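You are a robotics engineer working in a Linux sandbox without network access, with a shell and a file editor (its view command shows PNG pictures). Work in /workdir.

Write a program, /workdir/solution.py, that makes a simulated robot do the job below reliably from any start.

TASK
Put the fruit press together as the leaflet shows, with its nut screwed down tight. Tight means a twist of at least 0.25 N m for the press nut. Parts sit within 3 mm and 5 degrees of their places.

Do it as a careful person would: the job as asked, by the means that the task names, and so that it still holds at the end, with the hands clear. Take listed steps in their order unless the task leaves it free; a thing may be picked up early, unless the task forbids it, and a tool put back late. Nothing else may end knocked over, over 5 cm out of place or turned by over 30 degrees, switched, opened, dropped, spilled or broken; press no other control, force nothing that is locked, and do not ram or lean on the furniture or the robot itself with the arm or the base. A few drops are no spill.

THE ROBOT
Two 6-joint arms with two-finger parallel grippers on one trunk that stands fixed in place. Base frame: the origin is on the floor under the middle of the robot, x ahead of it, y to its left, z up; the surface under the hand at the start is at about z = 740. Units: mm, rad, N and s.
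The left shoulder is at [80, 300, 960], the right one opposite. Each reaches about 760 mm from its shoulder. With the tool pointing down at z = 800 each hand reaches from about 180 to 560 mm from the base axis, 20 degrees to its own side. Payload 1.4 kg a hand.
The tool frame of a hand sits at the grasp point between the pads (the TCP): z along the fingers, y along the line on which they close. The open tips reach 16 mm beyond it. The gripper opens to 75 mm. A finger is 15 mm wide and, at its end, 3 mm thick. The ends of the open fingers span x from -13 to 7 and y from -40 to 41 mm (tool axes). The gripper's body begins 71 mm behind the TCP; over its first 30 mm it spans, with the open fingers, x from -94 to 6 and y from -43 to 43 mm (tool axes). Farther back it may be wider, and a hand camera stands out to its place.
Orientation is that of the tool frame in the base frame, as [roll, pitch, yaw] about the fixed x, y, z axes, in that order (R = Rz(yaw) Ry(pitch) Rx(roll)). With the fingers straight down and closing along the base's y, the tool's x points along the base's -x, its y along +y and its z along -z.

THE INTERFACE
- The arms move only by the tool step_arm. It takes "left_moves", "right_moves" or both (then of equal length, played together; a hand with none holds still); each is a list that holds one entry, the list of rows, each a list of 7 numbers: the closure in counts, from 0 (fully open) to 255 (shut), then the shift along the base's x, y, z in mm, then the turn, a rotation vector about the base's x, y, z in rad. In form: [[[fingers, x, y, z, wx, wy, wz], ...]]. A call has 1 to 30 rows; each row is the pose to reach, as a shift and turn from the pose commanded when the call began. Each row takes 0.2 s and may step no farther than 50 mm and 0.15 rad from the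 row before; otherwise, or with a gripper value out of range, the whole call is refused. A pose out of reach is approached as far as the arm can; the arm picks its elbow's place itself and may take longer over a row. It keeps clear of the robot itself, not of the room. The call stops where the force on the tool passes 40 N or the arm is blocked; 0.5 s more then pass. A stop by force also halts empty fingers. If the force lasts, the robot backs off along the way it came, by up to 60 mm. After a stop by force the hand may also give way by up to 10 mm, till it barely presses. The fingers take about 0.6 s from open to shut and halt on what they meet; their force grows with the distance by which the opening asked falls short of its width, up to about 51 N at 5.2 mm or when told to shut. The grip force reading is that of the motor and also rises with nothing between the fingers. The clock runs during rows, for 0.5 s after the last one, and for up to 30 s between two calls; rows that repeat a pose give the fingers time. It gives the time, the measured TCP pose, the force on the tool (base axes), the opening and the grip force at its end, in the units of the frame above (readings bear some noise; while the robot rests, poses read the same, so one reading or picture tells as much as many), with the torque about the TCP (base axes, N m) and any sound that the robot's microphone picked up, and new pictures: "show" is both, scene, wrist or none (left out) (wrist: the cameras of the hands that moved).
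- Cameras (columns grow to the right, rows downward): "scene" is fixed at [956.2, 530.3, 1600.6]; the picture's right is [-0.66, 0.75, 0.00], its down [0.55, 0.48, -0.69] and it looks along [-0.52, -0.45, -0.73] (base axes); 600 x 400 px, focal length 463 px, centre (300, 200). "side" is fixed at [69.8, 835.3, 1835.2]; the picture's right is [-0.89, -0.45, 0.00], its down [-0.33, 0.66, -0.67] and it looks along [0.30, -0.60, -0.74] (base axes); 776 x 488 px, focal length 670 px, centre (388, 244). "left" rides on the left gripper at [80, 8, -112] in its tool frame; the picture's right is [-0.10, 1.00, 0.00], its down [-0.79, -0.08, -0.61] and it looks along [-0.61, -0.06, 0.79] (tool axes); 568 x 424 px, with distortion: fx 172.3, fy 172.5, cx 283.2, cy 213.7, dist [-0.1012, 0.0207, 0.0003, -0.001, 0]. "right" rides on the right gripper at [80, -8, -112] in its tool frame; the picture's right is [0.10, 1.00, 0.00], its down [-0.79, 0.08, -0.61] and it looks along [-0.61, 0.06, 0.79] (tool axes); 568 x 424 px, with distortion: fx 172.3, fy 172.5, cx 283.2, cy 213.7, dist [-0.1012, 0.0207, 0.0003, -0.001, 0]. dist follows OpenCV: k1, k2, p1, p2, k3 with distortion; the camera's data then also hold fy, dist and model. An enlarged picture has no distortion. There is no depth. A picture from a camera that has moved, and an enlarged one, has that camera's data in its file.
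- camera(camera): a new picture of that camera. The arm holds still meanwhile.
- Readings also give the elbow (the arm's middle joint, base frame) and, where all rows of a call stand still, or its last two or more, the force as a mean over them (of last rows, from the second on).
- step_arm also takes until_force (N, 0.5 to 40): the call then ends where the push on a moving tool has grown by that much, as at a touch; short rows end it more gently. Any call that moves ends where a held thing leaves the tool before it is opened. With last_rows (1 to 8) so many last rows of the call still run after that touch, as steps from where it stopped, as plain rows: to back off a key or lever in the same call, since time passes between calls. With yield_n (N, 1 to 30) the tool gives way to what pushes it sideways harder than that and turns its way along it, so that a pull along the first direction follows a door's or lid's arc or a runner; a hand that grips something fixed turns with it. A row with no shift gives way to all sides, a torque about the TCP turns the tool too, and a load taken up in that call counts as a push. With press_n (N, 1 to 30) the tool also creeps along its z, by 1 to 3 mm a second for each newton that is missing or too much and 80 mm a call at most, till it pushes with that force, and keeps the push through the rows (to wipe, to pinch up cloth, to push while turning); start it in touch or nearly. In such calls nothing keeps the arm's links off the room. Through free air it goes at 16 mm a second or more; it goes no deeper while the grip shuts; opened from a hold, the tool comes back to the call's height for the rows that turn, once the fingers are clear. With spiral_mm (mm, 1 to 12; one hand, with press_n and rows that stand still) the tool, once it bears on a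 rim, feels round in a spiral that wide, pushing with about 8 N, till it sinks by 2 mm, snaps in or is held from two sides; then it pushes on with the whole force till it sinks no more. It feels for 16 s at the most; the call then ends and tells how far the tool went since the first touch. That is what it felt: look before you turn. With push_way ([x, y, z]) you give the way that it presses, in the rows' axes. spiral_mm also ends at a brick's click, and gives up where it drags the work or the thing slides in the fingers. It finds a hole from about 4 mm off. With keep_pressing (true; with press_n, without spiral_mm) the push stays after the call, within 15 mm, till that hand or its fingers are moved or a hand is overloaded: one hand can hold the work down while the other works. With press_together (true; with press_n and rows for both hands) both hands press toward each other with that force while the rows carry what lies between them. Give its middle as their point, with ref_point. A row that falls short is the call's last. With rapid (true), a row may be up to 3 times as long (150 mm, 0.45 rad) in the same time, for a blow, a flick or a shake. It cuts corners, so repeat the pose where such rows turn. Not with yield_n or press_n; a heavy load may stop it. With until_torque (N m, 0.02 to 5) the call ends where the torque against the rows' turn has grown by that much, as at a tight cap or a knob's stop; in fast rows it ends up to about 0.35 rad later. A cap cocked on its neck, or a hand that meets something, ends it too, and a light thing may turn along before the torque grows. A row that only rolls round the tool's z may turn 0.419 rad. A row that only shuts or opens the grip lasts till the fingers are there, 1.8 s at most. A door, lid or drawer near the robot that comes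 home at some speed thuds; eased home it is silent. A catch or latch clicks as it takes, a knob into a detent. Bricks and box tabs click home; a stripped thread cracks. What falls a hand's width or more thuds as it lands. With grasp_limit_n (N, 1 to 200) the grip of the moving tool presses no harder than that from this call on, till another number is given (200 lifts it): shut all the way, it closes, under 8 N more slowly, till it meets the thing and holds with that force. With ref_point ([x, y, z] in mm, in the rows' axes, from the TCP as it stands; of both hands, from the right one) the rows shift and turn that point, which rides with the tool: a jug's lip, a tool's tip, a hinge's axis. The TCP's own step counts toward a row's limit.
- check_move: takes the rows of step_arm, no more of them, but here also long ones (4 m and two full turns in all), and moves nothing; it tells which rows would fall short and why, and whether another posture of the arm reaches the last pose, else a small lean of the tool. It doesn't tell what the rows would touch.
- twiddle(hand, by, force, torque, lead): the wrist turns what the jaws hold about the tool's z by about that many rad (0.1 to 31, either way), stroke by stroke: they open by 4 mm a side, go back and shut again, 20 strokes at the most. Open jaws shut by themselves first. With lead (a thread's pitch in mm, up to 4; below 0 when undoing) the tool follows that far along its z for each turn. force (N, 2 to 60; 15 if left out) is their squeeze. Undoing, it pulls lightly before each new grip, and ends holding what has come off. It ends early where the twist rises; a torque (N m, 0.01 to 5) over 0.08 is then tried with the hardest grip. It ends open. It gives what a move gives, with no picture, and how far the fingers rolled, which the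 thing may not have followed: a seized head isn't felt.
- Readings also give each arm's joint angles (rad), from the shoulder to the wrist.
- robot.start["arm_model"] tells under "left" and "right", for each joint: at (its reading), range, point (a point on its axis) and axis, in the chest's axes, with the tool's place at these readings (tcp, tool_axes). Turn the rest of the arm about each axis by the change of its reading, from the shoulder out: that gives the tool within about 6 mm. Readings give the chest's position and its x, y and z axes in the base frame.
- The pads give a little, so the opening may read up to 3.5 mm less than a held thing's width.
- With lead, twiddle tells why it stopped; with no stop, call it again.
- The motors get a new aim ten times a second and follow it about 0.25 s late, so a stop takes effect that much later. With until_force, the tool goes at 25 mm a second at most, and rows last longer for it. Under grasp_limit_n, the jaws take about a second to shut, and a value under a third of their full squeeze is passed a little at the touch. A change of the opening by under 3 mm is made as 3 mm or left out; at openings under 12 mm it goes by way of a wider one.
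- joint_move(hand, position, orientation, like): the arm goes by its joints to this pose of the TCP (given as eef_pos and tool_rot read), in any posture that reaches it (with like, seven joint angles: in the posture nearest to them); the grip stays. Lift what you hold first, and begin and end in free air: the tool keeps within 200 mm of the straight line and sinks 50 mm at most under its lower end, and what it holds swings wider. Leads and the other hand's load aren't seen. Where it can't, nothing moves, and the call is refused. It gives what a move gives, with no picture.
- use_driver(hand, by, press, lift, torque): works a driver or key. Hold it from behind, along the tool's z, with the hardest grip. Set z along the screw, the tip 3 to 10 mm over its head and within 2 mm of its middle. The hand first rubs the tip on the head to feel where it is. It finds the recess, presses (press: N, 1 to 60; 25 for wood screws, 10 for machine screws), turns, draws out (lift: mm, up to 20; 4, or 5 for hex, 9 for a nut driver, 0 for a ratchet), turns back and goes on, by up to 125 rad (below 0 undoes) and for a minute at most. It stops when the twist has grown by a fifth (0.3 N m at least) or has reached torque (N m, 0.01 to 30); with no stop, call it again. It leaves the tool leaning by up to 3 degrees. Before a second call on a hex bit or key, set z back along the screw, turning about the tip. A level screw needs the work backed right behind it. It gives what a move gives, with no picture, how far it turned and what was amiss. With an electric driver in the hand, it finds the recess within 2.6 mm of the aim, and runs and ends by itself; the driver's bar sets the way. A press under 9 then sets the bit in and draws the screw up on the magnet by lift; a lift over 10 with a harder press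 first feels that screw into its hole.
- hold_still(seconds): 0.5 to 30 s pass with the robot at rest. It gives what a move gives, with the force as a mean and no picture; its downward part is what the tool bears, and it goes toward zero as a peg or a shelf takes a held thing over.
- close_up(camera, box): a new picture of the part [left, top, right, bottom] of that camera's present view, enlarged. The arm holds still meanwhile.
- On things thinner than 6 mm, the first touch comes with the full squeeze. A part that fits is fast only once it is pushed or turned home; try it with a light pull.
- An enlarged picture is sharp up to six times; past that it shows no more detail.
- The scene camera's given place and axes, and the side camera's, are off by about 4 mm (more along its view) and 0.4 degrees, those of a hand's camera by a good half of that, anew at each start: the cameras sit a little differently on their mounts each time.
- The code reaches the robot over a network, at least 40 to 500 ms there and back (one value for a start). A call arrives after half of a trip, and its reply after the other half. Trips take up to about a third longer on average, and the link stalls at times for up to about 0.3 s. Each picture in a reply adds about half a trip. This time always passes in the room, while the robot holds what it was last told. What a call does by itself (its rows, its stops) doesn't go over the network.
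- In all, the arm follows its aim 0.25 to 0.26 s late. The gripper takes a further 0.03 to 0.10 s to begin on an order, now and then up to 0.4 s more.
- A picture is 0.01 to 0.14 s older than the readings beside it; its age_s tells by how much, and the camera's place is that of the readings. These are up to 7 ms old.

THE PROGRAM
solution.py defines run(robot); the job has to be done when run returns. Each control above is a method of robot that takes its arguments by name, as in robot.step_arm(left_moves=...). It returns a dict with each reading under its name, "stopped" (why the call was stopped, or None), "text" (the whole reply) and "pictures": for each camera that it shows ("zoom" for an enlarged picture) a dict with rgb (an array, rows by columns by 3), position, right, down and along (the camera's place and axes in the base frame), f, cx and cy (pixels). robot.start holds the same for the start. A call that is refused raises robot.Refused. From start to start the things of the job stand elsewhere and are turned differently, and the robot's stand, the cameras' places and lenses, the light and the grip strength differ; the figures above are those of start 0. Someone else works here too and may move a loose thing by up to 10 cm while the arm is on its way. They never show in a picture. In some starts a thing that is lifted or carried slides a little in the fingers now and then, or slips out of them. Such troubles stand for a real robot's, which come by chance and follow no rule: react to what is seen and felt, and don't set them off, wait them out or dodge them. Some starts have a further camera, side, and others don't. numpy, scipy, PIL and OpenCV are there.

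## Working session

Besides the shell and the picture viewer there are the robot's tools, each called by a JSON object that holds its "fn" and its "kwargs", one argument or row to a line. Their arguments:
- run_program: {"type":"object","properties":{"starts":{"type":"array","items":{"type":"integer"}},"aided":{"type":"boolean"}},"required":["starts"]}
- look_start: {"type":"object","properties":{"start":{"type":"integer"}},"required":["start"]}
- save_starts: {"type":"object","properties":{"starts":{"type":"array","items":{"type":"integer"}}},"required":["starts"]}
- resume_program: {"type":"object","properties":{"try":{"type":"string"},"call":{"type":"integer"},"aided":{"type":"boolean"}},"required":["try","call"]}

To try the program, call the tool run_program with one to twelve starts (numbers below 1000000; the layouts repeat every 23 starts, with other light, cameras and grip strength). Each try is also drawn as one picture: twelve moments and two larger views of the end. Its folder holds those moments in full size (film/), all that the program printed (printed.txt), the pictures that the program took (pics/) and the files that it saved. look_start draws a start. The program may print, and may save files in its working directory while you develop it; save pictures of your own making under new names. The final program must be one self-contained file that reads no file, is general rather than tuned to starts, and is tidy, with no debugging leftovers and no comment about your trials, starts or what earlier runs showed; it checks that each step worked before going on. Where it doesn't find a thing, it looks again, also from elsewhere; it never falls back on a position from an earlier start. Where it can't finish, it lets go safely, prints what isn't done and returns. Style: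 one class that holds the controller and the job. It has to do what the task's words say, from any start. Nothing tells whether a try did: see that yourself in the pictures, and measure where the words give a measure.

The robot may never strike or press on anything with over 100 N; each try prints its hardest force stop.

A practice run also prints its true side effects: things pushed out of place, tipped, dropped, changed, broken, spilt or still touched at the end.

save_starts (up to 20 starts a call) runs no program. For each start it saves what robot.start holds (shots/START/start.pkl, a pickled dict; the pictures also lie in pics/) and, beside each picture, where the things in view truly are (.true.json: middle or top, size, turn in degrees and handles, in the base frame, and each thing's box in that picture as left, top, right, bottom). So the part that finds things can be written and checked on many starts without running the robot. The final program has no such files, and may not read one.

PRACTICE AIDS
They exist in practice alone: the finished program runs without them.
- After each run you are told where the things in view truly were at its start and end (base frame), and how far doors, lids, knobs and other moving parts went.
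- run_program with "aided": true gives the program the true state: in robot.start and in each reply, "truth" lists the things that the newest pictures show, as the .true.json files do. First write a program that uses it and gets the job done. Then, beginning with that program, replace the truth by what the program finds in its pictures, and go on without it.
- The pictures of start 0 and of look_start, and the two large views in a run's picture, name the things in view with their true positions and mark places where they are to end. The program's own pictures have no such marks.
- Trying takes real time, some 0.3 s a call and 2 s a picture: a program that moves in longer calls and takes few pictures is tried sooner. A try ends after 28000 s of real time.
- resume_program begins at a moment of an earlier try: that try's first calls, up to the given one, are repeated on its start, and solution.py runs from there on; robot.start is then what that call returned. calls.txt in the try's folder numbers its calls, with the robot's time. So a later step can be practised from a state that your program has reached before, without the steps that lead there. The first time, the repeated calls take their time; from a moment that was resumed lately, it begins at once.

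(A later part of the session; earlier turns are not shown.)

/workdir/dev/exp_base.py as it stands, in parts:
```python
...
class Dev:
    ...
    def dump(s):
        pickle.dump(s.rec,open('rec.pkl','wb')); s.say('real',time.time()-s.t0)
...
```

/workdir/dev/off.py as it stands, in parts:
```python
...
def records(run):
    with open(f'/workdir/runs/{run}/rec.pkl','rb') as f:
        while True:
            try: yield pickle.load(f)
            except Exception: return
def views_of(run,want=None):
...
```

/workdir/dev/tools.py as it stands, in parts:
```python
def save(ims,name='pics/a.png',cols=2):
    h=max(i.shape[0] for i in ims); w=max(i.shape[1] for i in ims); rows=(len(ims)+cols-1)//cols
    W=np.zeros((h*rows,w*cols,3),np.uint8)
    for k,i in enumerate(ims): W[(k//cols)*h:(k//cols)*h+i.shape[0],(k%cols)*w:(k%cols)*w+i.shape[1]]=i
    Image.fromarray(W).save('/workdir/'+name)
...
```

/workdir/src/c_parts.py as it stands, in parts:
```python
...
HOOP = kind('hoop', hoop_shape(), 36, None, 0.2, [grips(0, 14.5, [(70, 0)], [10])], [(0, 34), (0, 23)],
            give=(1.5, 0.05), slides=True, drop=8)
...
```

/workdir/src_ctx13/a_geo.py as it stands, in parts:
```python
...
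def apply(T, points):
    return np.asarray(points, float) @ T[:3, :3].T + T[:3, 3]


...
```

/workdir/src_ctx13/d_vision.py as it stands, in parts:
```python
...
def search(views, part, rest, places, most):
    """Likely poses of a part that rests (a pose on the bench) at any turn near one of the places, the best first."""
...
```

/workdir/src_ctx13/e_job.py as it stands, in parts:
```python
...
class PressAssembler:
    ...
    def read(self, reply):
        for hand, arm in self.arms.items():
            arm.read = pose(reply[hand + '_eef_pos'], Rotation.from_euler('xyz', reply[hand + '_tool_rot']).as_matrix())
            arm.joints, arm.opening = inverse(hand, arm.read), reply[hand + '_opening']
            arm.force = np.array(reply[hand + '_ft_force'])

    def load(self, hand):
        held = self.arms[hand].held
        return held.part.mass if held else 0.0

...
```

View /workdir/pics/m038.png

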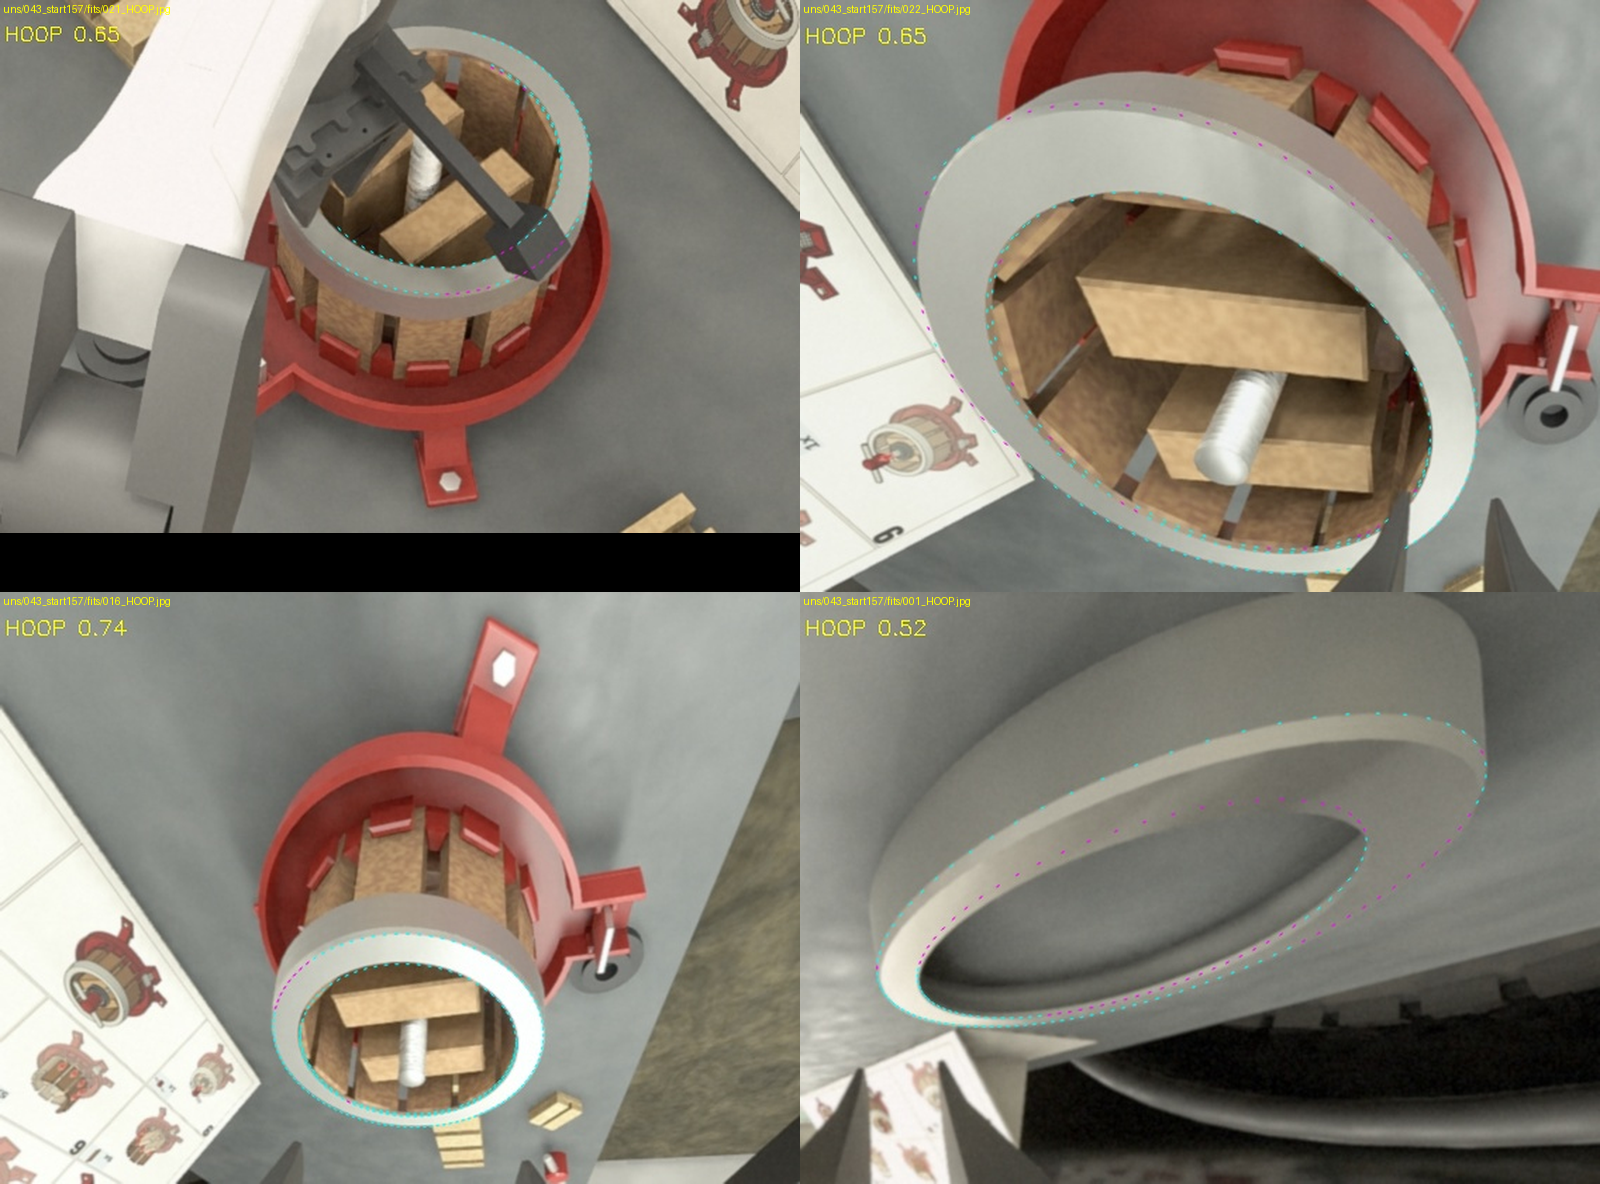

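```bash
cd /workdir && ls dev | tr '\n' ' '; echo; cat dev/off.py; cat dev/sb_make.py | head -50; cat src/d_vision.py | sed -n 1,175p
```

```text
au.py ba.py bench.py bench_make.py build.sh calib.py ch.sh chaos.py co.py dims.py e1.py e2.py e3.py e4.py exp_base.py fake.py fit0.py grid.py h1.py h3.py kin.py lg.sh lint.py load.py load2.py mc.py mcs.py mo.py mont.py moved.py mr.py mr_cmp.py multi.py off.py pl.py plot.py real.py res.sh sb.py sb1.py sb2.py sb3.py sb4.py sb5.py sb_make.py sh.py shapes0.py spout.py sub.py sum.sh t1.py t2.py t3.py t4.py t5.py t6.py t7.py tools.py top.py topple.py u1.py u2.py u3.py u4.py u5.py u6.py u7.py u8.py u9.py v1.py v2.py v3.py v4.py v5.py v6.py v8.py v9.py vis.py vw.py w1.py w2.py w3.py w4.py w5.py w6.py wrap.py x0.py x1.py x2.py x3.py x4.py y1.py y2.py y3.py z1.py z2.py z3.py z4.py z5.py 
import os
os.environ['OMP_NUM_THREADS']=os.environ['OPENBLAS_NUM_THREADS']='1'
import pickle, time, sys, json, glob
from PIL import Image
_all='/tmp/all%d.py'%os.getpid(); open(_all,'w').write(''.join(open(f).read() for f in sorted(glob.glob(os.environ.get('SRC','/workdir/src')+'/*.py'))))
for _f in (_all,'/workdir/dev/tools.py'): exec(compile(open(_f).read(),_f,'exec'))
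cv2.setNumThreads(1)
np.set_printoptions(precision=2,suppress=True,linewidth=190,legacy='1.25')
def records(run):
    with open(f'/workdir/runs/{run}/rec.pkl','rb') as f:
        while True:
            try: yield pickle.load(f)
            except Exception: return
def views_of(run,want=None):
    V={}
    for r in records(run):
        if r[0]=='view' and (want is None or r[1] in want):
            _,n,name,pic,cam,arms=r; pic['rgb']=cv2.imdecode(pic['rgb'],1); v=new_view(pic); v.name=name; v.camera=cam; v.number=n; v.arms=arms; v.raw=pic['rgb']
            v.screens.append((TRUNK,pose(BENCH_Z*UP)))
            for h,(o,T) in arms.items():
                v.screens.append((gripper_shape(round(o)),T))
                if h!=name: v.screens.append((arm_shape(h,inverse(h,T)),np.eye(4)))
            V[n]=v
    return V
def job_of(run,state='end',cls=None):
    st=pickle.load(open(f'/workdir/runs/{run}/states/{state}.pkl','rb'))
    class R: start=pickle.load(open('/workdir/shots/0/start.pkl','rb')); Refused=KeyError
    job=(cls or PressAssembler)(R)
    job.errors, job.cov, job.mounts = st['errors'], st['cov'], st['mounts']
    job.things=[Thing(globals()[n],T,p) for n,T,p in st['things']]; job.base=job.things[0]
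    job.bench=np.vstack([apply(t.pose,t.part.skin) for t in job.things])
    return job
def P(T): return '[%.1f %.1f %.1f y%.1f t%.1f]' % (*T[:3, 3], np.degrees(yaw_of(T)), np.degrees(tilt_of(T)))
def X(x): return '[%.1f %.1f %.1f | %.1f %.1f %.1f]' % (*x[:3], *np.degrees(x[3:]))
exec(open('/workdir/dev/off.py').read())
import re
items=[]
for run in sys.argv[1:]:
    lines=[l for l in open(f'runs/{run}/log.txt')]
    ctx=[];cur=None
    for l in lines:
        w=l.split()
        if len(w)<3: continue
        if w[2] in('take','put','examine_hold','leave','audit','hunt','make_out','tighten','lower'): cur=w[2]+(' '+w[4] if w[2]=='examine_hold' and len(w)>4 else '')
        if w[2]=='fit': ctx.append((cur,l))
    recs=[r for r in records(run) if r[0]=='fit']
    if len(recs)!=len(ctx): print(run,'mismatch',len(recs),len(ctx)); continue
    mine=[]
    for r,(c,l) in zip(recs,ctx):
        m=re.search(r'TRUE-EST \[(.*?)\] yaw (\S+) tilt (\S+)',l)
        if not m or len(r[2])!=2 or c is None or c.split()[0] not in('examine_hold','leave','take'): continue
        name=r[1]; cl={'STAVE': [0, 0, 50], 'PLATE': [29.5, 0, 21], 'BLOCK': [0, 0, 33], 'HOOP': [0, 0, 11.5], 'COLLAR': [0, 0, 8]}[name]
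        d=np.array(m.group(1).split(),float)
        mine.append(dict(run=run,ctx=c,name=name,views=r[2],prior=r[3],cov=r[4],others=r[5],pose=r[6],sup=r[7],d=d,cl=np.array(cl,float),yaw=float(m.group(2)),tilt=float(m.group(3))))
    fin=[m for m in mine if m['ctx']=='leave' and m['name']=='STAVE']
    seen=set(); first=[]
    for m in fin:
        k=tuple((m['prior'][:2,3]//15))
        if k not in seen: first.append(m['d'])
        seen.add(k)
    if len(first)<5: continue
    off=np.median(first,0)
    want={n for m in mine for n,_ in m['views']}
    V={r[1]:r for r in records(run) if r[0]=='view' and r[1] in want}
    for m in mine: m['true']=apply(m['pose'],m['cl'])+m['d']-off
    pickle.dump((mine,V),open(f'bench/sb_{run}.pkl','wb'))
    print(run,len(mine),off,'final lateral',np.array([np.hypot(*(m['d']-off)[:2]) for m in fin]).round(1))


# ------------------------------------------------------------------------------------------------------ vision

def new_view(picture):
    """A picture as a pinhole view: colours, lens and the camera's pose."""
    rgb, f = picture['rgb'], picture['f']
    centre = np.array([picture['cx'], picture['cy']]) - 0.5
    if picture.get('dist') is not None:
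        lens, straight = (np.array([[f, 0, centre[0]], [0, fy, centre[1]], [0, 0, 1]]) for fy in (picture['fy'], f))
        rgb = cv2.undistort(rgb, lens, np.array(picture['dist'], float), None, straight)
    axes = Rotation.from_matrix(np.column_stack([picture['right'], picture['down'], picture['along']])).as_matrix()
    return SimpleNamespace(rgb=cv2.GaussianBlur(rgb.astype(np.float32), (0, 0), 0.7), f=f, centre=centre,
                           size=np.array(rgb.shape[1::-1]), camera=pose(picture['position'], axes), slopes={},
                           screens=[])


def project(view, points):
    P = apply(inv(view.camera), points)
    return view.centre + view.f * P[..., :2] / np.maximum(P[..., 2:], 1e-3), P[..., 2]


def sample(image, uv):
    """The image's values at any array of places."""
    flat = uv.reshape(-1, 2).astype(np.float32)
    padded = np.vstack([flat, np.zeros((1000 - len(flat) % 1000, 2), np.float32)]).reshape(-1, 1000, 2)
    got = cv2.remap(image, padded, None, cv2.INTER_LINEAR, borderMode=cv2.BORDER_REPLICATE)
    return got.reshape(-1, *image.shape[2:])[:len(flat)].reshape(uv.shape[:-1] + image.shape[2:])


def first_hits(view, rays, shapes):
    """Distance, face normal and look of what the view's rays meet first: the bench, an arm or a (shape, pose) pair."""
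    eye = view.camera[:3, 3]
    reach = (BENCH_Z - eye[2]) / np.minimum(rays[:, 2], -1e-6)
    normal, look = np.tile(UP, (len(rays), 1)), np.full(len(rays), BENCH)
    for shape, T in shapes + view.screens:
        t, n, seen = cast(shape, (eye - T[:3, 3]) @ T[:3, :3], rays @ T[:3, :3])
        nearer = t < reach
        reach[nearer], normal[nearer], look[nearer] = t[nearer], n[nearer] @ T[:3, :3].T, seen[nearer]
    return reach, normal, look


def visible_edges(view, shape, T, others):
    """The marks of a shape at T that the view shows among other (shape, pose) pairs, each with its place in the
    picture, the way out across it, and the change of colour to be expected that way."""
    eye, R = view.camera[:3, 3], T[:3, :3]
    marks, looks = marks_from(shape, apply(inv(T), eye))
    P, tangent, n1, n2 = apply(T, marks[:, 0]), marks[:, 1] @ R.T, marks[:, 2] @ R.T, marks[:, 3] @ R.T
    ray = unit(P - eye)
    f1, f2 = -(n1 * ray).sum(1), -(n2 * ray).sum(1)
    swap = (f2 > f1)[:, None]
    n1, n2, f1, f2 = np.where(swap, n2, n1), np.where(swap, n1, n2), np.maximum(f1, f2), np.minimum(f1, f2)
    uv, depth = project(view, P)
    keep = (f1 > 0.02) & (depth > 20) & (uv > 4).all(1) & (uv < view.size - 5).all(1)
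    keep &= (np.abs((tangent * ray).sum(1)) < 0.97) & (((n1 * n2).sum(1) < 0.8) | (f2 < 0))
    marks, P, uv, tangent, n1, n2, f2, ray, looks = (a[keep] for a in (marks, P, uv, tangent, n1, n2, f2, ray, looks))
    beyond = np.cross(tangent, n1)
    across = unit(np.cross(tangent, ray))
    across *= np.sign((across * beyond).sum(1) * (beyond * n2).sum(1))[:, None]
    aim = P + 0.5 * np.where((f2 > 0)[:, None], unit(n1 + n2), across) - eye
    reach, normal, look = first_hits(view, unit(aim), [(shape, T)] + others)
    crease = f2 > 0.03
    normal[crease], look[crease] = n2[crease], looks[crease]
    change, behind = LOOKS[look] - LOOKS[looks], reach - np.linalg.norm(aim, axis=1)
    change[:, 0] += 0.6 * (np.maximum(normal[:, 2], -0.3) - np.maximum(n1[:, 2], -0.3))
    # The wooden parts stand close together, so what shows behind their sides is in the shade.
    shaded = ((looks == OAK) | (looks == BEECH)) & ~crease & (look != BENCH) & (behind < 100)
    change[:, 0] -= 0.7 * shaded * (1 - n1[:, 2].clip(0))
    strength = np.sqrt(change ** 2 @ TRUST)
    hidden = (behind < -np.where(crease, 0.3, 1.6)) & (look != BENCH)
    keep = ~hidden & (strength > 0.2)
    P, uv, across, tangent, change, strength = (a[keep] for a in (P, uv, across, tangent, change, strength))
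    way = unit(project(view, P + 0.5 * tangent)[0] - uv)[:, ::-1] * [1, -1]
    way *= np.sign((way * (project(view, P + 0.5 * across)[0] - uv)).sum(1, keepdims=True))
    return SimpleNamespace(local=marks[keep, 0], uv=uv, way=way,
                           weights=change * TRUST / (strength * (0.1 + 0.15 * strength))[:, None])


def pixel_motion(view, points, origin):
    """How points move in the picture (n x 2 x 6) when they are twisted about the origin."""
    Q = apply(inv(view.camera), points)
    slant = np.concatenate([np.tile(np.eye(2), (len(Q), 1, 1)), -(Q[:, :2] / Q[:, 2:])[..., None]], 2)
    shift = slant @ view.camera[:3, :3].T * (view.f / Q[:, 2])[:, None, None]
    return np.concatenate([shift, np.cross((points - origin)[:, None], shift)], 2)


def edge_peaks(view, edges, span):
    """Places within span pixels across each edge that show its change of colour, and how well (0 to 1)."""
    way = edges.way[:, None]
    line = edges.uv[:, None] + np.arange(-span - 2, span + 3)[:, None] * way
    colours = sum(sample(view.rgb, line + s * way[..., ::-1] * [1, -1]) for s in (-2, 0, 2)) / 3
    mean = cv2.blur(colours, (13, 1), borderType=cv2.BORDER_REPLICATE)[:, 1:-1] + 12
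    slope = np.einsum('nkc,nc->nk', (colours[:, 2:] - colours[:, :-2]) / mean, edges.weights @ CHANNELS)
    a, b, c = slope[:, :-2], slope[:, 1:-1], slope[:, 2:]
    places = np.arange(-span, span + 1) + np.clip(0.5 * (a - c) / np.minimum(a - 2 * b + c, -1e-6), -0.5, 0.5)
    return places, np.where((b >= a) & (b > c) & (b > 0.15), b ** 2 / (b ** 2 + 0.5), 0)


def nearest_peaks(places, scores, expected, spread):
    """For each edge, where its peaks near the expected place lie, and how much they count (0 to 1)."""
    weights = scores * np.exp(-0.5 * ((places - expected[:, None]) / spread) ** 2)
    total = weights.sum(1)
    return (weights * places).sum(1) / np.maximum(total, 1e-9), total / (total + 0.15)


def agreement(view, edges, uv, blur):
    """For each placing uv (placings x marks x 2) of the edges, how well the blurred picture bears them out."""
    if blur not in view.slopes:
        shades = cv2.GaussianBlur(np.log(view.rgb + 12) @ CHANNELS.T.astype(np.float32), (0, 0), blur)
        view.slopes[blur] = [cv2.Sobel(shades, -1, 1 - k, k) * (blur / 8) for k in (0, 1)]
    slope = sum(np.einsum('pnc,nc->pn', sample(view.slopes[blur][k], uv), edges.weights * edges.way[:, k:k + 1])
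                for k in (0, 1))
    slope = np.maximum(slope, 0) ** 2
    return (slope / (slope + 0.5)).mean(1)


def thinned(edges, most):
    keep = np.linspace(0, len(edges.uv) - 1, min(most, len(edges.uv))).astype(int)
    return SimpleNamespace(**{key: value[keep] for key, value in vars(edges).items()})


def rough_fit(views, shape, T, cov, others):
    """The likeliest pose of a shape within its doubt, by trying many in ever narrower rounds."""
    root = np.linalg.cholesky(cov)
    seen = [(view, thinned(visible_edges(view, shape, T, others), 200)) for view in views]
    seen = [(view, e, pixel_motion(view, apply(T, e.local), T[:3, 3]) @ root) for view, e in seen if len(e.uv) > 5]
    if not seen:
        return T
    pixels = np.concatenate([motion.reshape(-1, 6) for _, _, motion in seen])
    power, ways = np.linalg.eigh(pixels.T @ pixels * 2 / len(pixels))
    power = np.sqrt(np.maximum(power, 1e-9))
    rng = np.random.default_rng(0)
    best = np.zeros((1, 6))
    for blur, reach in ((8, np.inf), (4, 8), (2, 4)) if power.max() > 16 else ((4, np.inf), (2, 4)):
        draws = rng.normal(size=(3000 if reach == np.inf else 1200, 6)) * np.minimum(1.3, reach / power) @ ways.T
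        draws = np.vstack([best, best[rng.integers(len(best), size=len(draws))] + draws])
        scores = sum(agreement(view, e, e.uv + np.einsum('nak,pk->pna', motion, draws), blur)
                     for view, e, motion in seen) / len(seen) - 0.003 * (draws ** 2).sum(1)
        best = draws[np.argsort(-scores)[:20]]
    return twist(T, root @ best[0])


def fit(views, shape, prior, cov, others, rough=True):
    """Fits a shape to the edges in the views. Gives its pose, what the edges tell about that pose (information), the
    share of its marks that they bear out (support) and the count of those in view."""
    T = rough_fit(views, shape, prior, cov, others) if rough else prior
    stiffness = np.linalg.inv(cov)
    information, support = np.zeros((6, 6)), np.zeros(0)
    for span, spreads in ((12, (5, 4, 3)), (7, (3, 2, 2)), (4, (1.5, 1.2, 1.2, 1.2))):
        seen = [(view, visible_edges(view, shape, T, others)) for view in views]
        seen = [(view, e, edge_peaks(view, e, span)) for view, e in seen if len(e.uv) > 3]
        for spread in np.repeat(spreads, 2) if seen else ():
            rows, misses, support = [], [], []
            for view, e, peaks in seen:
                points = apply(T, e.local)
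                expected = ((project(view, points)[0] - e.uv) * e.way).sum(1)
                found, weight = nearest_peaks(*peaks, expected, spread)
                rows.append(np.einsum('na,nak->nk', e.way, pixel_motion(view, points, T[:3, 3])))
                misses.append(found - expected)
                support.append(weight)
            rows, misses, support = np.vstack(rows), np.concatenate(misses), np.concatenate(support)
            weighted = rows.T * support / (2 * spread) ** 2
            information = weighted @ rows
            pull = 1.3 * weighted @ misses - stiffness @ offset(T, prior)
            T = twist(T, np.linalg.solve(information + stiffness, pull))
    return SimpleNamespace(pose=T, information=information, support=support.sum() / (len(support) + 3),
                           count=len(support))


def in_frame(view, points):
    uv, depth = project(view, points)
    return (depth > 20) & (uv > 0).all(-1) & (uv < view.size).all(-1)


def colour_match(view, shape, T, shifts):
```

```bash
cd /workdir && cat dev/dims.py | head -60; cat src/b_solid.py | sed -n 1,110p; python - <<'E'
import json
d=json.load(open('/workdir/shots/0/pics/000_scene.true.json')) if __import__('os').path.exists('/workdir/shots/0/pics/000_scene.true.json') else None
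print([t for t in (d if isinstance(d,list) else d.get('things',d)) if 'hoop' in str(t)] if d else __import__('os').listdir('/workdir/shots/0/pics'))
E
```

```text
DIM=dict(
 base=dict(Ro=102.33,Rob=100.4,Ri=98.11,Rib=95.23,bot=40.1,floor=44.12,rim=64.14,sp_o=19.44,sp_i=15.78,sp_x=135.27,sp_top=63.95,sl_a=109.07,sl_b=112.96,sl_c=117.88,sl_d=121.79,sl_y=11.03,sl_top=64,sch=1.2,schd=2.5,
  iw0=57.87,iw1=61.92,ow0=72.45,ow1=77.57,iww=11,oww=11,wtop=65.5,ch=1.2,chd=2.5,d0=64.5,d1=74.07,dw0=3.5,dw1=6.1,dch=1.2,dtop=65.5,rib_w=1.94,rib_h=53,rib0=8.93,rch=1.2,sr=8.16,stop=162.15,stip=164.58,stipr=4.4,thr=98.72,fo=126.1,fw=13.6,fh=4.4),
 stave=dict(t=5,w=16.5,h=100,ch=2,chd=3),
 block=dict(t=12,w=40,h=66),
 plate=dict(R=56,g=3,h=22,nw=10,nd=11,k0=17,k1=50,kw=11,kh=42,c0=8,c1=33,cy0=38,cy1=44,chh=28,ch=1.2,chd=2),
 rack=dict(L=102,W=24,b=8,h=28,gap=5.6,W2=24,L2=102),
 holder=dict(X=18,Y=22,b=4,h=16,gap=2.2),
 strainer=dict(t=1.5,w=15,h=42,z0=4),
 nut=dict(r=15,h=42,r2=12,ch=3,bz=30,br=5,bl=55),
 collar=dict(R=27.5,t=8,r=17,h=16,hole=9),
 hoop=dict(ri=62,ro=77,rb=79.5,h=23,t=3,k=10,rk=77.5),
 finger=dict(**{f'f{i}':v for i,v in enumerate((5,7,7,7,7))},**{f'b{i}':v for i,v in enumerate((-11,-15,-24,-40,-62))},**{f'i{i}':v for i,v in enumerate((0,0,0,.5,1))},**{f'o{i}':v for i,v in enumerate((2.5,3.5,5,13,24))}),
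)
NS=SimpleNamespace
def mk_base(D):
    d=NS(**D); gap=.165
    wall=lathe([(d.Rib,d.floor),(d.Rob-2,d.bot),(d.Rob,d.bot),(d.Ro,d.rim),(d.Ri,d.rim)],RED,(gap-np.pi,np.pi-gap),4)
    S=[plain(wall),only_marks(wall,(wall.marks[:,0,2]>60)|(np.hypot(*wall.marks[:,0,:2].T)>d.Rob-1)),plain(lathe([(0,d.bot),(100,d.bot),(100,d.floor),(0,d.floor)],RED)),box(-d.sp_x,-95,-d.sp_o+.1,d.sp_o-.1,d.bot,d.floor,RED)]
    for s in (0,1):
        yy=lambda a,b:(a,b) if s else (-b,-a)
        S+=[box(-d.sp_x,-98,*yy(d.sp_i,d.sp_o),d.floor,d.sp_top,RED),box(-d.sl_b,-d.sl_a,*yy(d.sl_y,d.sp_i),d.floor,d.sl_top,RED,(d.sch,d.schd)),box(-d.sl_d,-d.sl_c,*yy(d.sl_y,d.sp_i),d.floor,d.sl_top,RED,(d.sch,d.schd)),box(-d.rib_w,d.rib_w,*yy(d.rib0,58),d.floor,d.rib_h,RED,(d.rch,d.chd))]
    pocket=join([box(d.iw0,d.iw1,-d.iww,d.iww,d.floor,d.wtop,RED,(d.ch,d.chd)),box(d.ow0,d.ow1,-d.oww,d.oww,d.floor,d.wtop,RED,(d.ch,d.chd))])
    f=np.array([(d.d0,-d.dw0),(d.d1,-d.dw1),(d.d1,d.dw1),(d.d0,d.dw0)]); t=f+d.dch*np.array([(1,1),(-1,1),(-1,-1),(1,-1)])
    S.append(around(join([moved(pocket,standing(yaw=np.pi/10)),loft([level(f,d.floor),level(f,d.dtop-d.chd),level(t,d.dtop)],RED)]),10))
    foot=box(95,d.fo,-d.fw,d.fw,0,d.fh,RED); S.append(around(join([plain(foot),only_marks(foot,foot.marks[:,0,0]>110)]),3))
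    S.append(lathe([(0,d.thr),(d.sr,d.thr),(d.sr,d.stop),(d.stipr,d.stip),(0,d.stip)],STEEL)); S.append(plain(lathe([(0,d.floor),(d.sr,d.floor),(d.sr,d.thr),(0,d.thr)],RED)))
    return join(S)
def mk_stave(D):
    d=NS(**D); return box(-d.t,d.t,-d.w,d.w,0,d.h,OAK,(d.ch,d.chd),(d.ch,d.chd))
def mk_block(D):
    d=NS(**D); return box(-d.t,d.t,-d.w,d.w,0,d.h,BEECH)
def mk_plate(D):
    d=NS(**D); a=np.arccos(d.g/d.R)*np.linspace(-1,1,31); arc=np.column_stack([np.cos(a),np.sin(a)])*d.R
    notch=[(d.g,d.nw),(d.nd,d.nw),(d.nd,-d.nw),(d.g,-d.nw)]
    prism=lambda xy,step=np.inf: loft([level(np.array(xy),0),level(np.array(xy),d.h)],OAK,step)
    S=[only_marks(prism([*arc,*notch],3.0)),prism([*arc[:15:2],notch[2],notch[3]][:8]+[(arc[14,0],-d.nw),notch[3]][1:]),prism([notch[0],*arc[16::2]]),prism([notch[2],*arc[12:19:3],notch[1]])]
    S[1]=prism([*arc[:13:2],(54.9,-d.nw),notch[3]]); S[2]=prism([notch[0],(54.9,d.nw),*arc[18::2]]); S[3]=prism([notch[2],(54.9,-d.nw),(d.R,0),(54.9,d.nw),notch[1]])
    S+=[box(d.k0,d.k1,-d.kw,d.kw,d.h,d.kh,OAK),box(d.c0,d.c1,d.cy0,d.cy1,d.h,d.chh,OAK,(d.ch,d.chd)),box(d.c0,d.c1,-d.cy1,-d.cy0,d.h,d.chh,OAK,(d.ch,d.chd))]
    return join(S)
def mk_rack(D,full=True):
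    d=NS(**D); xs=42*np.arange(-2,3); lo=[-d.L2,*(xs+d.gap)]; hi=[*(xs-d.gap),d.L2]
    S=[box(-d.L,d.L,-d.W,d.W,0,d.b,PINE)]+[box(a,b,-d.W2,d.W2,d.b,d.h,PINE) for a,b in zip(lo,hi)]
    return join(S+[moved(mk_stave(DIM['stave']),standing(x,0,8)) for x in xs if full])
def mk_holder(D):
    d=NS(**D); return join([box(-d.X,d.X,-d.Y,d.Y,0,d.b,PINE),box(-d.X,-d.gap,-d.Y,d.Y,d.b,d.h,PINE),box(d.gap,d.X,-d.Y,d.Y,d.b,d.h,PINE)])
def mk_strainer(D):
    d=NS(**D); return box(-d.t,d.t,-d.w,d.w,d.z0,d.h,STEEL,step=2)
def mk_nut(D):
    d=NS(**D); bar=moved(lathe([(0,14),(d.br,14),(d.br,d.bl),(0,d.bl)],STEEL),pose([0,0,d.bz],about(1,np.pi/2)))
    return join([lathe([(0,0),(d.r,0),(d.r,d.h-d.ch),(d.r2,d.h),(0,d.h)],RED),around(bar,2)])
def mk_collar(D):
    d=NS(**D); hub=lathe([(d.hole,0),(d.r,0),(d.r,d.h),(d.hole,d.h)],IRON); fl=lathe([(d.r-1,0),(d.R,0),(d.R,d.t),(d.r-1,d.t)],IRON)
    return join([hub,fl])
def mk_hoop(D):
    d=NS(**D); lip=lathe([(d.ri,d.h-d.t),(d.ro-3,d.h-d.t),(d.ro-3,d.h),(d.ri,d.h)],STEEL); sk=lathe([(d.rb-3,0),(d.rb,0),(d.ro,d.h),(d.ro-3,d.h)],STEEL)
    return join([lip,sk])
FZ=(16,10,-2,-20,-42)
def mk_finger(D,opening):
    R=[level(rect(D[f'b{i}'],D[f'f{i}'],opening/2+D[f'i{i}'],opening/2+D[f'o{i}']),z) for i,z in enumerate(FZ)]


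# ------------------------------------------------------------------------------------------------------ shapes

# How each material's upper face looks against the bench: log brightness, log red/green, log green/blue.
BENCH, RED, OAK, BEECH, PINE, STEEL, IRON, RUBBER = range(8)
LOOKS = np.array([[0, 0, 0], [-0.45, 1.3, 0.1], [0.1, 0.42, 0.33], [0.35, 0.38, 0.5], [0.4, 0.2, 0.5],
                  [0.6, 0, 0.05], [-0.6, 0, 0], [-0.6, 0, 0]])
CHANNELS = np.array([[0.3, 0.6, 0.1], [1, -1, 0], [0, 1, -1]])
TRUST = np.array([1.0, 4.0, 3.0])


def new_shape(corners=(), planes=(), looks=(), marks=(), mark_looks=(), rods=()):
    """Convex solids (corners, planes, looks), marks on their edges (place, tangent, the two faces' normals) and
    places on round sides (rods), whose outline depends on the eye."""
    return SimpleNamespace(corners=list(corners), planes=list(planes), looks=list(looks), rods=list(rods),
                           marks=np.reshape(marks, (-1, 4, 3)), mark_looks=np.array(mark_looks, int), packed=None)


def join(shapes):
    return new_shape(**{key: [item for shape in shapes for item in getattr(shape, key)]
                        for key in ('corners', 'planes', 'looks', 'marks', 'mark_looks', 'rods')})


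def moved(shape, T):
    R, p = T[:3, :3], T[:3, 3]
    marks = shape.marks @ R.T
    marks[:, 0] += p
    planes = [np.column_stack([f[:, :3] @ R.T, f[:, 3] + f[:, :3] @ R.T @ p]) for f in shape.planes]
    return new_shape([apply(T, c) for c in shape.corners], planes, shape.looks, marks, shape.mark_looks,
                     [(T @ rod[0],) + rod[1:] for rod in shape.rods])


def mirrored(shape):
    return moved(shape, np.diag([1.0, -1.0, 1.0, 1.0]))


def around(shape, count):
    return join([moved(shape, T) for T in turned(count)])


def grown(shape, margin):
    return new_shape(shape.corners, [faces + [0, 0, 0, margin] for faces in shape.planes], shape.looks)


def plain(shape):
    """A shape's solids without its marks: it hides what lies behind, but its edges are not looked for."""
    return new_shape(shape.corners, shape.planes, shape.looks)


def only_marks(shape, keep=slice(None)):
    return new_shape(marks=shape.marks[keep], mark_looks=shape.mark_looks[keep])


def level(xy, z):
    """The rows with z as a further column."""
    return np.column_stack([xy, np.full(len(xy), float(z))])


def rect(x0, x1, y0, y1, inset=0.0):
    return [(x0 + inset, y0 + inset), (x1 - inset, y0 + inset), (x1 - inset, y1 - inset), (x0 + inset, y1 - inset)]


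def loft(rings, look, step=3.0):
    """A convex solid through stacked counter-clockwise polygons."""
    rings = np.array(rings, float)
    n = rings.shape[1]
    after = np.roll(rings, -1, 1)
    sides = unit(np.cross(after[:-1] - rings[1:], after[1:] - rings[:-1]))
    low, high = (unit(np.cross(r - r.mean(0), np.roll(r, -1, 0) - r.mean(0)).sum(0)) for r in (rings[0], rings[-1]))
    bands = np.concatenate([np.tile(-low, (1, n, 1)), sides, np.tile(high, (1, n, 1))])
    normals = np.vstack([-low, high, sides.reshape(-1, 3)])
    normals = normals[np.sort(np.unique(normals.round(3) + 0.0, axis=0, return_index=True)[1])]
    edges = [(rings[k, i], after[k, i], bands[k, i], bands[k + 1, i]) for k in range(len(rings)) for i in range(n)]
    edges += [(rings[k, i], rings[k + 1, i], sides[k, i - 1], sides[k, i]) for k in range(len(sides)) for i in range(n)]
    marks = []
    for a, b, n1, n2 in edges:
        count = int(np.linalg.norm(b - a) / step + 0.4) if n1 @ n2 < 0.97 else 0
        marks += [[a + (b - a) * (j + 0.7) / (count + 0.4), unit(b - a), n1, n2] for j in range(count)]
    corners = rings.reshape(-1, 3)
    planes = np.column_stack([normals, (corners @ normals.T).max(0)])
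    return new_shape([corners], [planes], [look], marks, [look] * len(marks))


def box(x0, x1, y0, y1, z0, z1, look, top=None, foot=None, step=3.0):
    """A box; top and foot are (inset, height) of the bevels there."""
    rings = [(foot[0], z0), (0, z0 + foot[1])] if foot else [(0, z0)]
    rings += [(0, z1 - top[1]), (top[0], z1)] if top else [(0, z1)]
    return loft([level(rect(x0, x1, y0, y1, inset), z) for inset, z in rings], look, step)


def lathe(profile, look, span=(0, 2 * np.pi), step=3.0):
    """A convex (radius, height) outline, counter-clockwise, turned about z."""
    profile = np.array(profile, float)
    run = np.roll(profile, -1, 0) - profile
    out = unit(np.column_stack([run[:, 1], -run[:, 0]]))
    arc = span[1] - span[0]

    def swung(rz, a):
        return np.stack(np.broadcast_arrays(rz[..., 0] * np.cos(a), rz[..., 0] * np.sin(a), rz[..., 1]), -1)

    if profile[:, 0].min() > 0:
        cuts = np.linspace(*span, int(arc * np.sqrt(profile[:, 0].max()) / 1.7) + 2)
        solids = [[swung(profile, b), swung(profile, a)] for a, b in zip(cuts, cuts[1:])]
    else:
        solids = [[swung(p, np.linspace(0, 2 * np.pi, 16, endpoint=False)) for p in profile if p[0] > 0]]
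    marks, rods = [], []
    for i, p in enumerate(profile):
        count = int(p[0] * arc / step)
        a = span[0] + arc * (np.arange(count) + 0.5) / max(count, 1)
[{'name': 'steel hoop', 'centre': [645.0, 303.0, 751.0], 'size': [159.0, 159.0, 23.0], 'yaw': -83.0, 'tilt': 0, 'foot_top_z': [740.0, 763.0], 'box': [273, 319, 356, 400]}]
```

```bash
cd /workdir && cat > /tmp/hv.py <<'E'
exec(open('/workdir/dev/off.py').read())
V=views_of('043_start157',{1,22,20,3})
ims=[]
for n in (1,22,20,3):
    im=V[n].raw.astype(np.float32); lo,hi=np.percentile(im,[1,99.5]); im=((im-lo)/(hi-lo)).clip(0,1)*255
    ims.append(cv2.resize(im.astype(np.uint8),(850,634),interpolation=cv2.INTER_CUBIC)); print(V[n].raw.shape,V[n].f)
Image.fromarray(np.vstack([np.hstack(ims[:2]),np.hstack(ims[2:])])).save('pics/m039.png')
E
python /tmp/hv.py
```

```text
(421, 568, 3) 263.7
(421, 568, 3) 360.6
(421, 568, 3) 349.7
(421, 568, 3) 293.6
```

View /workdir/pics/m039.png

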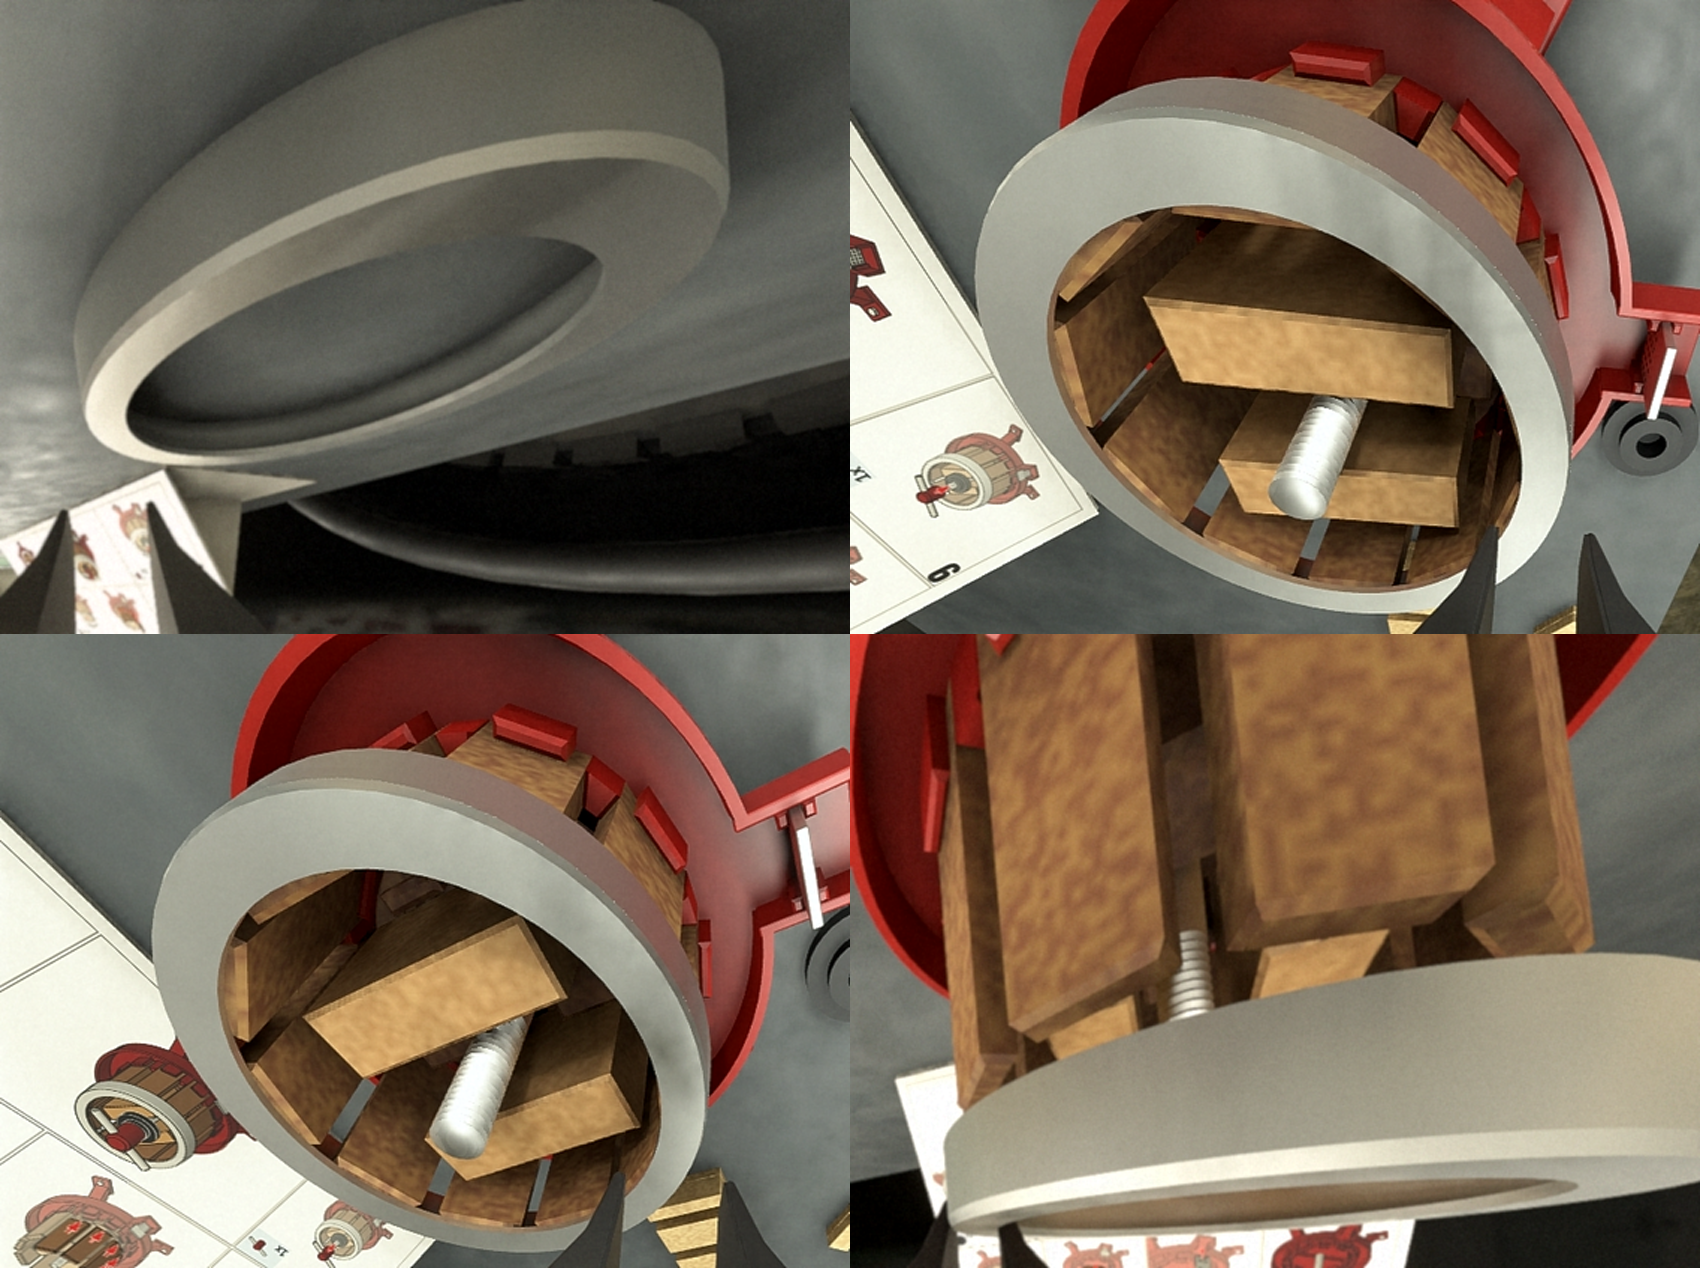

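```bash
cd /workdir && cat dev/sb3.py; cat dev/sb4.py; ls bench | tr '\n' ' '; nproc; ls runs | grep -E "^04[0-2]" | tr '\n' ' '
```

```text
exec(open('/workdir/dev/sb.py').read())
import itertools
src=open('/workdir/src/d_vision.py').read()
a=src.index('def visible_edges'); b=src.index('def pixel_motion')
VAR={'old':'pass',
 'A':'change[:, 0] -= 0.7 * (1 - n1[:, 2]).clip(0,1) * (~crease & (look != BENCH) & (reach < np.linalg.norm(aim, axis=1) + 100))',
 'B':'change[:, 0] -= (0.7 - 0.4*n1[:, 2].clip(0,1)) * (~crease & (look != BENCH)) * np.interp(reach - np.linalg.norm(aim, axis=1),[0,15,90,130],[0.4,1,1,0])',
 'C':'change[:, 0] -= 0.9 * (1 - n1[:, 2]).clip(0,1) * (~crease & (look != BENCH)) * np.interp(reach - np.linalg.norm(aim, axis=1),[0,15,90,130],[0.3,1,1,0])',
}
for var in sys.argv[1:]:
    if var!='src': exec(src[a:b].replace("    strength = np.sqrt","    "+VAR[var]+"\n    strength = np.sqrt"))
    res=[]
    for m,views,shape,others in sb_items(lambda m:m['ctx']!='take'):
        f=fit(views,shape,m['prior'],m['cov'],others)
        res.append(dict(run=m['run'],ctx=m['ctx'],name=m['name'],key=tuple(v.number for v in views),sup=f.support,n=f.count,err=apply(f.pose,m['cl'])-m['true'],err0=apply(m['prior'],m['cl'])-m['true'],tilt=np.degrees(tilt_of(f.pose)),ttilt=m['tilt']))
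    pickle.dump(res,open(f'/tmp/sb_{var}.pkl','wb'))
import pickle,sys,itertools,numpy as np
np.set_printoptions(precision=2,suppress=True,linewidth=200)
FOUND,SURE=.42,.58
for var in sys.argv[1:]:
    res=pickle.load(open(f'/tmp/sb_{var}.pkl','rb')); print('=====',var)
    for name in 'STAVE PLATE BLOCK HOOP COLLAR'.split():
        f=[r for r in res if r['name']==name and r['ctx']=='leave']
        e=np.array([np.hypot(*r['err'][:2]) for r in f]); s=np.array([r['sup'] for r in f])
        print('%-7s final n %3d lat q50/90/max'%(name,len(e)),np.percentile(e,[50,90,100]),'>2.2:',(e>2.2).sum(),'sup q0/10/50',np.percentile(s,[0,10,50]),'<.5:',(s<.5).sum())
        E=[];E0=[];bad=[]
        for k,g in itertools.groupby([r for r in res if r['name']==name and r['ctx'].startswith('examine')],key=lambda r:(r['run'],r['key'])):
            g=list(g); wary=g[0]['ctx'].endswith('True'); err=g[0]['err0']; best=FOUND
            for r in g:
                if r['sup']>best: err=r['err']
                best=max(best,r['sup']+(.1 if wary else .02),SURE*wary)
            E.append(np.hypot(*err[:2])); E0.append(np.hypot(*g[0]['err0'][:2]))
            if E[-1]>3: bad.append('%s:%d(%.0f/%.0f)'%(k[0],k[1][0],E[-1],E0[-1]))
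        E=np.array(E); print('        hold  n %3d lat q50/90/max'%len(E),np.percentile(E,[50,90,100]),'>3:',(E>3).sum(),'prior >3:',(np.array(E0)>3).sum(),' '.join(bad) if '-v' in sys.argv[0:1] or len(bad)<14 else '')
009_start0.pkl 009_start1.pkl 009_start12.pkl 019_start13.pkl 019_start2.pkl 019_start3.pkl 019_start6.pkl 019_start8.pkl sb_026_start1.pkl sb_026_start3.pkl sb_026_start4.pkl sb_026_start7.pkl sb_026_start8.pkl sb_026_start9.pkl sb_027_start33.pkl sb_027_start36.pkl sb_027_start37.pkl sb_028_start34.pkl sb_028_start48.pkl sb_028_start51.pkl sb_028_start56.pkl sb_028_start58.pkl sb_028_start59.pkl sb_028_start60.pkl sb_028_start61.pkl sb_030_start69.pkl sb_030_start70.pkl sb_030_start74.pkl sb_030_start82.pkl sb_030_start84.pkl sb_040_start113.pkl sb_040_start121.pkl sb_040_start122.pkl sb_040_start129.pkl sb_040_start21.pkl sb_040_start94.pkl sb_040_start97.pkl sb_040_start98.pkl 2
040_start113 040_start121 040_start122 040_start129 040_start21 040_start94 040_start97 040_start98 041_start122 042_start140 042_start143 042_start144 042_start145 042_start149 042_start152 042_start154 042_start155 042_start156 042_start157 042_start158 042_start160 
```

```bash
cd /workdir && cat dev/sb.py; cat > dev/hp_make.py <<'E'
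# collects all HOOP fits (with views and truth) of aided runs into bench/hp.pkl
exec(open('/workdir/dev/off.py').read())
import re
out=[]
for run in sys.argv[1:]:
    ctx=[];cur=None
    for l in open(f'runs/{run}/log.txt'):
        w=l.split()
        if len(w)<3: continue
        if w[2] in('take','put','examine_hold','leave','audit','hunt','make_out','tighten','lower'): cur=w[2]+(' '+w[4] if w[2]=='examine_hold' and len(w)>4 else '')
        if w[2]=='fit': ctx.append((cur,l))
    R=list(records(run)); recs=[r for r in R if r[0]=='fit']
    if len(recs)!=len(ctx): print(run,'mismatch'); continue
    D=[];mine=[]
    for r,(c,l) in zip(recs,ctx):
        m=re.search(r'TRUE-EST \[(.*?)\] yaw (\S+) tilt (\S+)',l)
        if not m or c is None: continue
        d=np.array(m.group(1).split(),float)
        if r[1]=='STAVE' and c=='leave' and r[7]>.5: D.append(d)
        if r[1]=='HOOP': mine.append(dict(run=run,ctx=c,views=r[2],prior=r[3],cov=r[4],others=r[5],pose=r[6],sup=r[7],d=d,tilt=float(m.group(3))))
    if len(D)<5 or not mine: continue
    off=np.median(D,0); want={n for m in mine for n,_ in m['views']}
    for m in mine: m['true']=apply(m['pose'],[0,0,11.5])+m['d']-off
    out.append((mine,{r[1]:r for r in R if r[0]=='view' and r[1] in want}))
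pickle.dump(out,open('bench/hp.pkl','wb')); print(len(out),sum(len(m) for m,_ in out))
E
python dev/hp_make.py $(ls runs | grep -E "^(026|027|028|030|040|042)_")
```

```text
exec(open('/workdir/dev/off.py').read())
def sb_view(r,cam):
    _,n,name,pic,_,arms=r; pic=dict(pic); pic['rgb']=cv2.imdecode(pic['rgb'],1); v=new_view(pic); v.name=name; v.camera=cam; v.number=n; v.raw=pic['rgb']
    v.screens.append((TRUNK,pose(BENCH_Z*UP)))
    for h,(o,T) in arms.items():
        v.screens.append((gripper_shape(round(o)),T))
        if h!=name: v.screens.append((arm_shape(h,inverse(h,T)),np.eye(4)))
    return v
def sb_items(pick,files=None):
    for f in files or sorted(glob.glob('/workdir/bench/sb_*.pkl')):
        mine,V=pickle.load(open(f,'rb')); last=None
        for m in mine:
            if pick(m):
                key=tuple(n for n,_ in m['views'])
                if key!=last: views=[sb_view(V[n],c) for n,c in m['views']]
                last=key
                yield m,views,globals()[m['name']].shape,[(globals()[n].shape,T) for n,T in m['others']]
42 238
```

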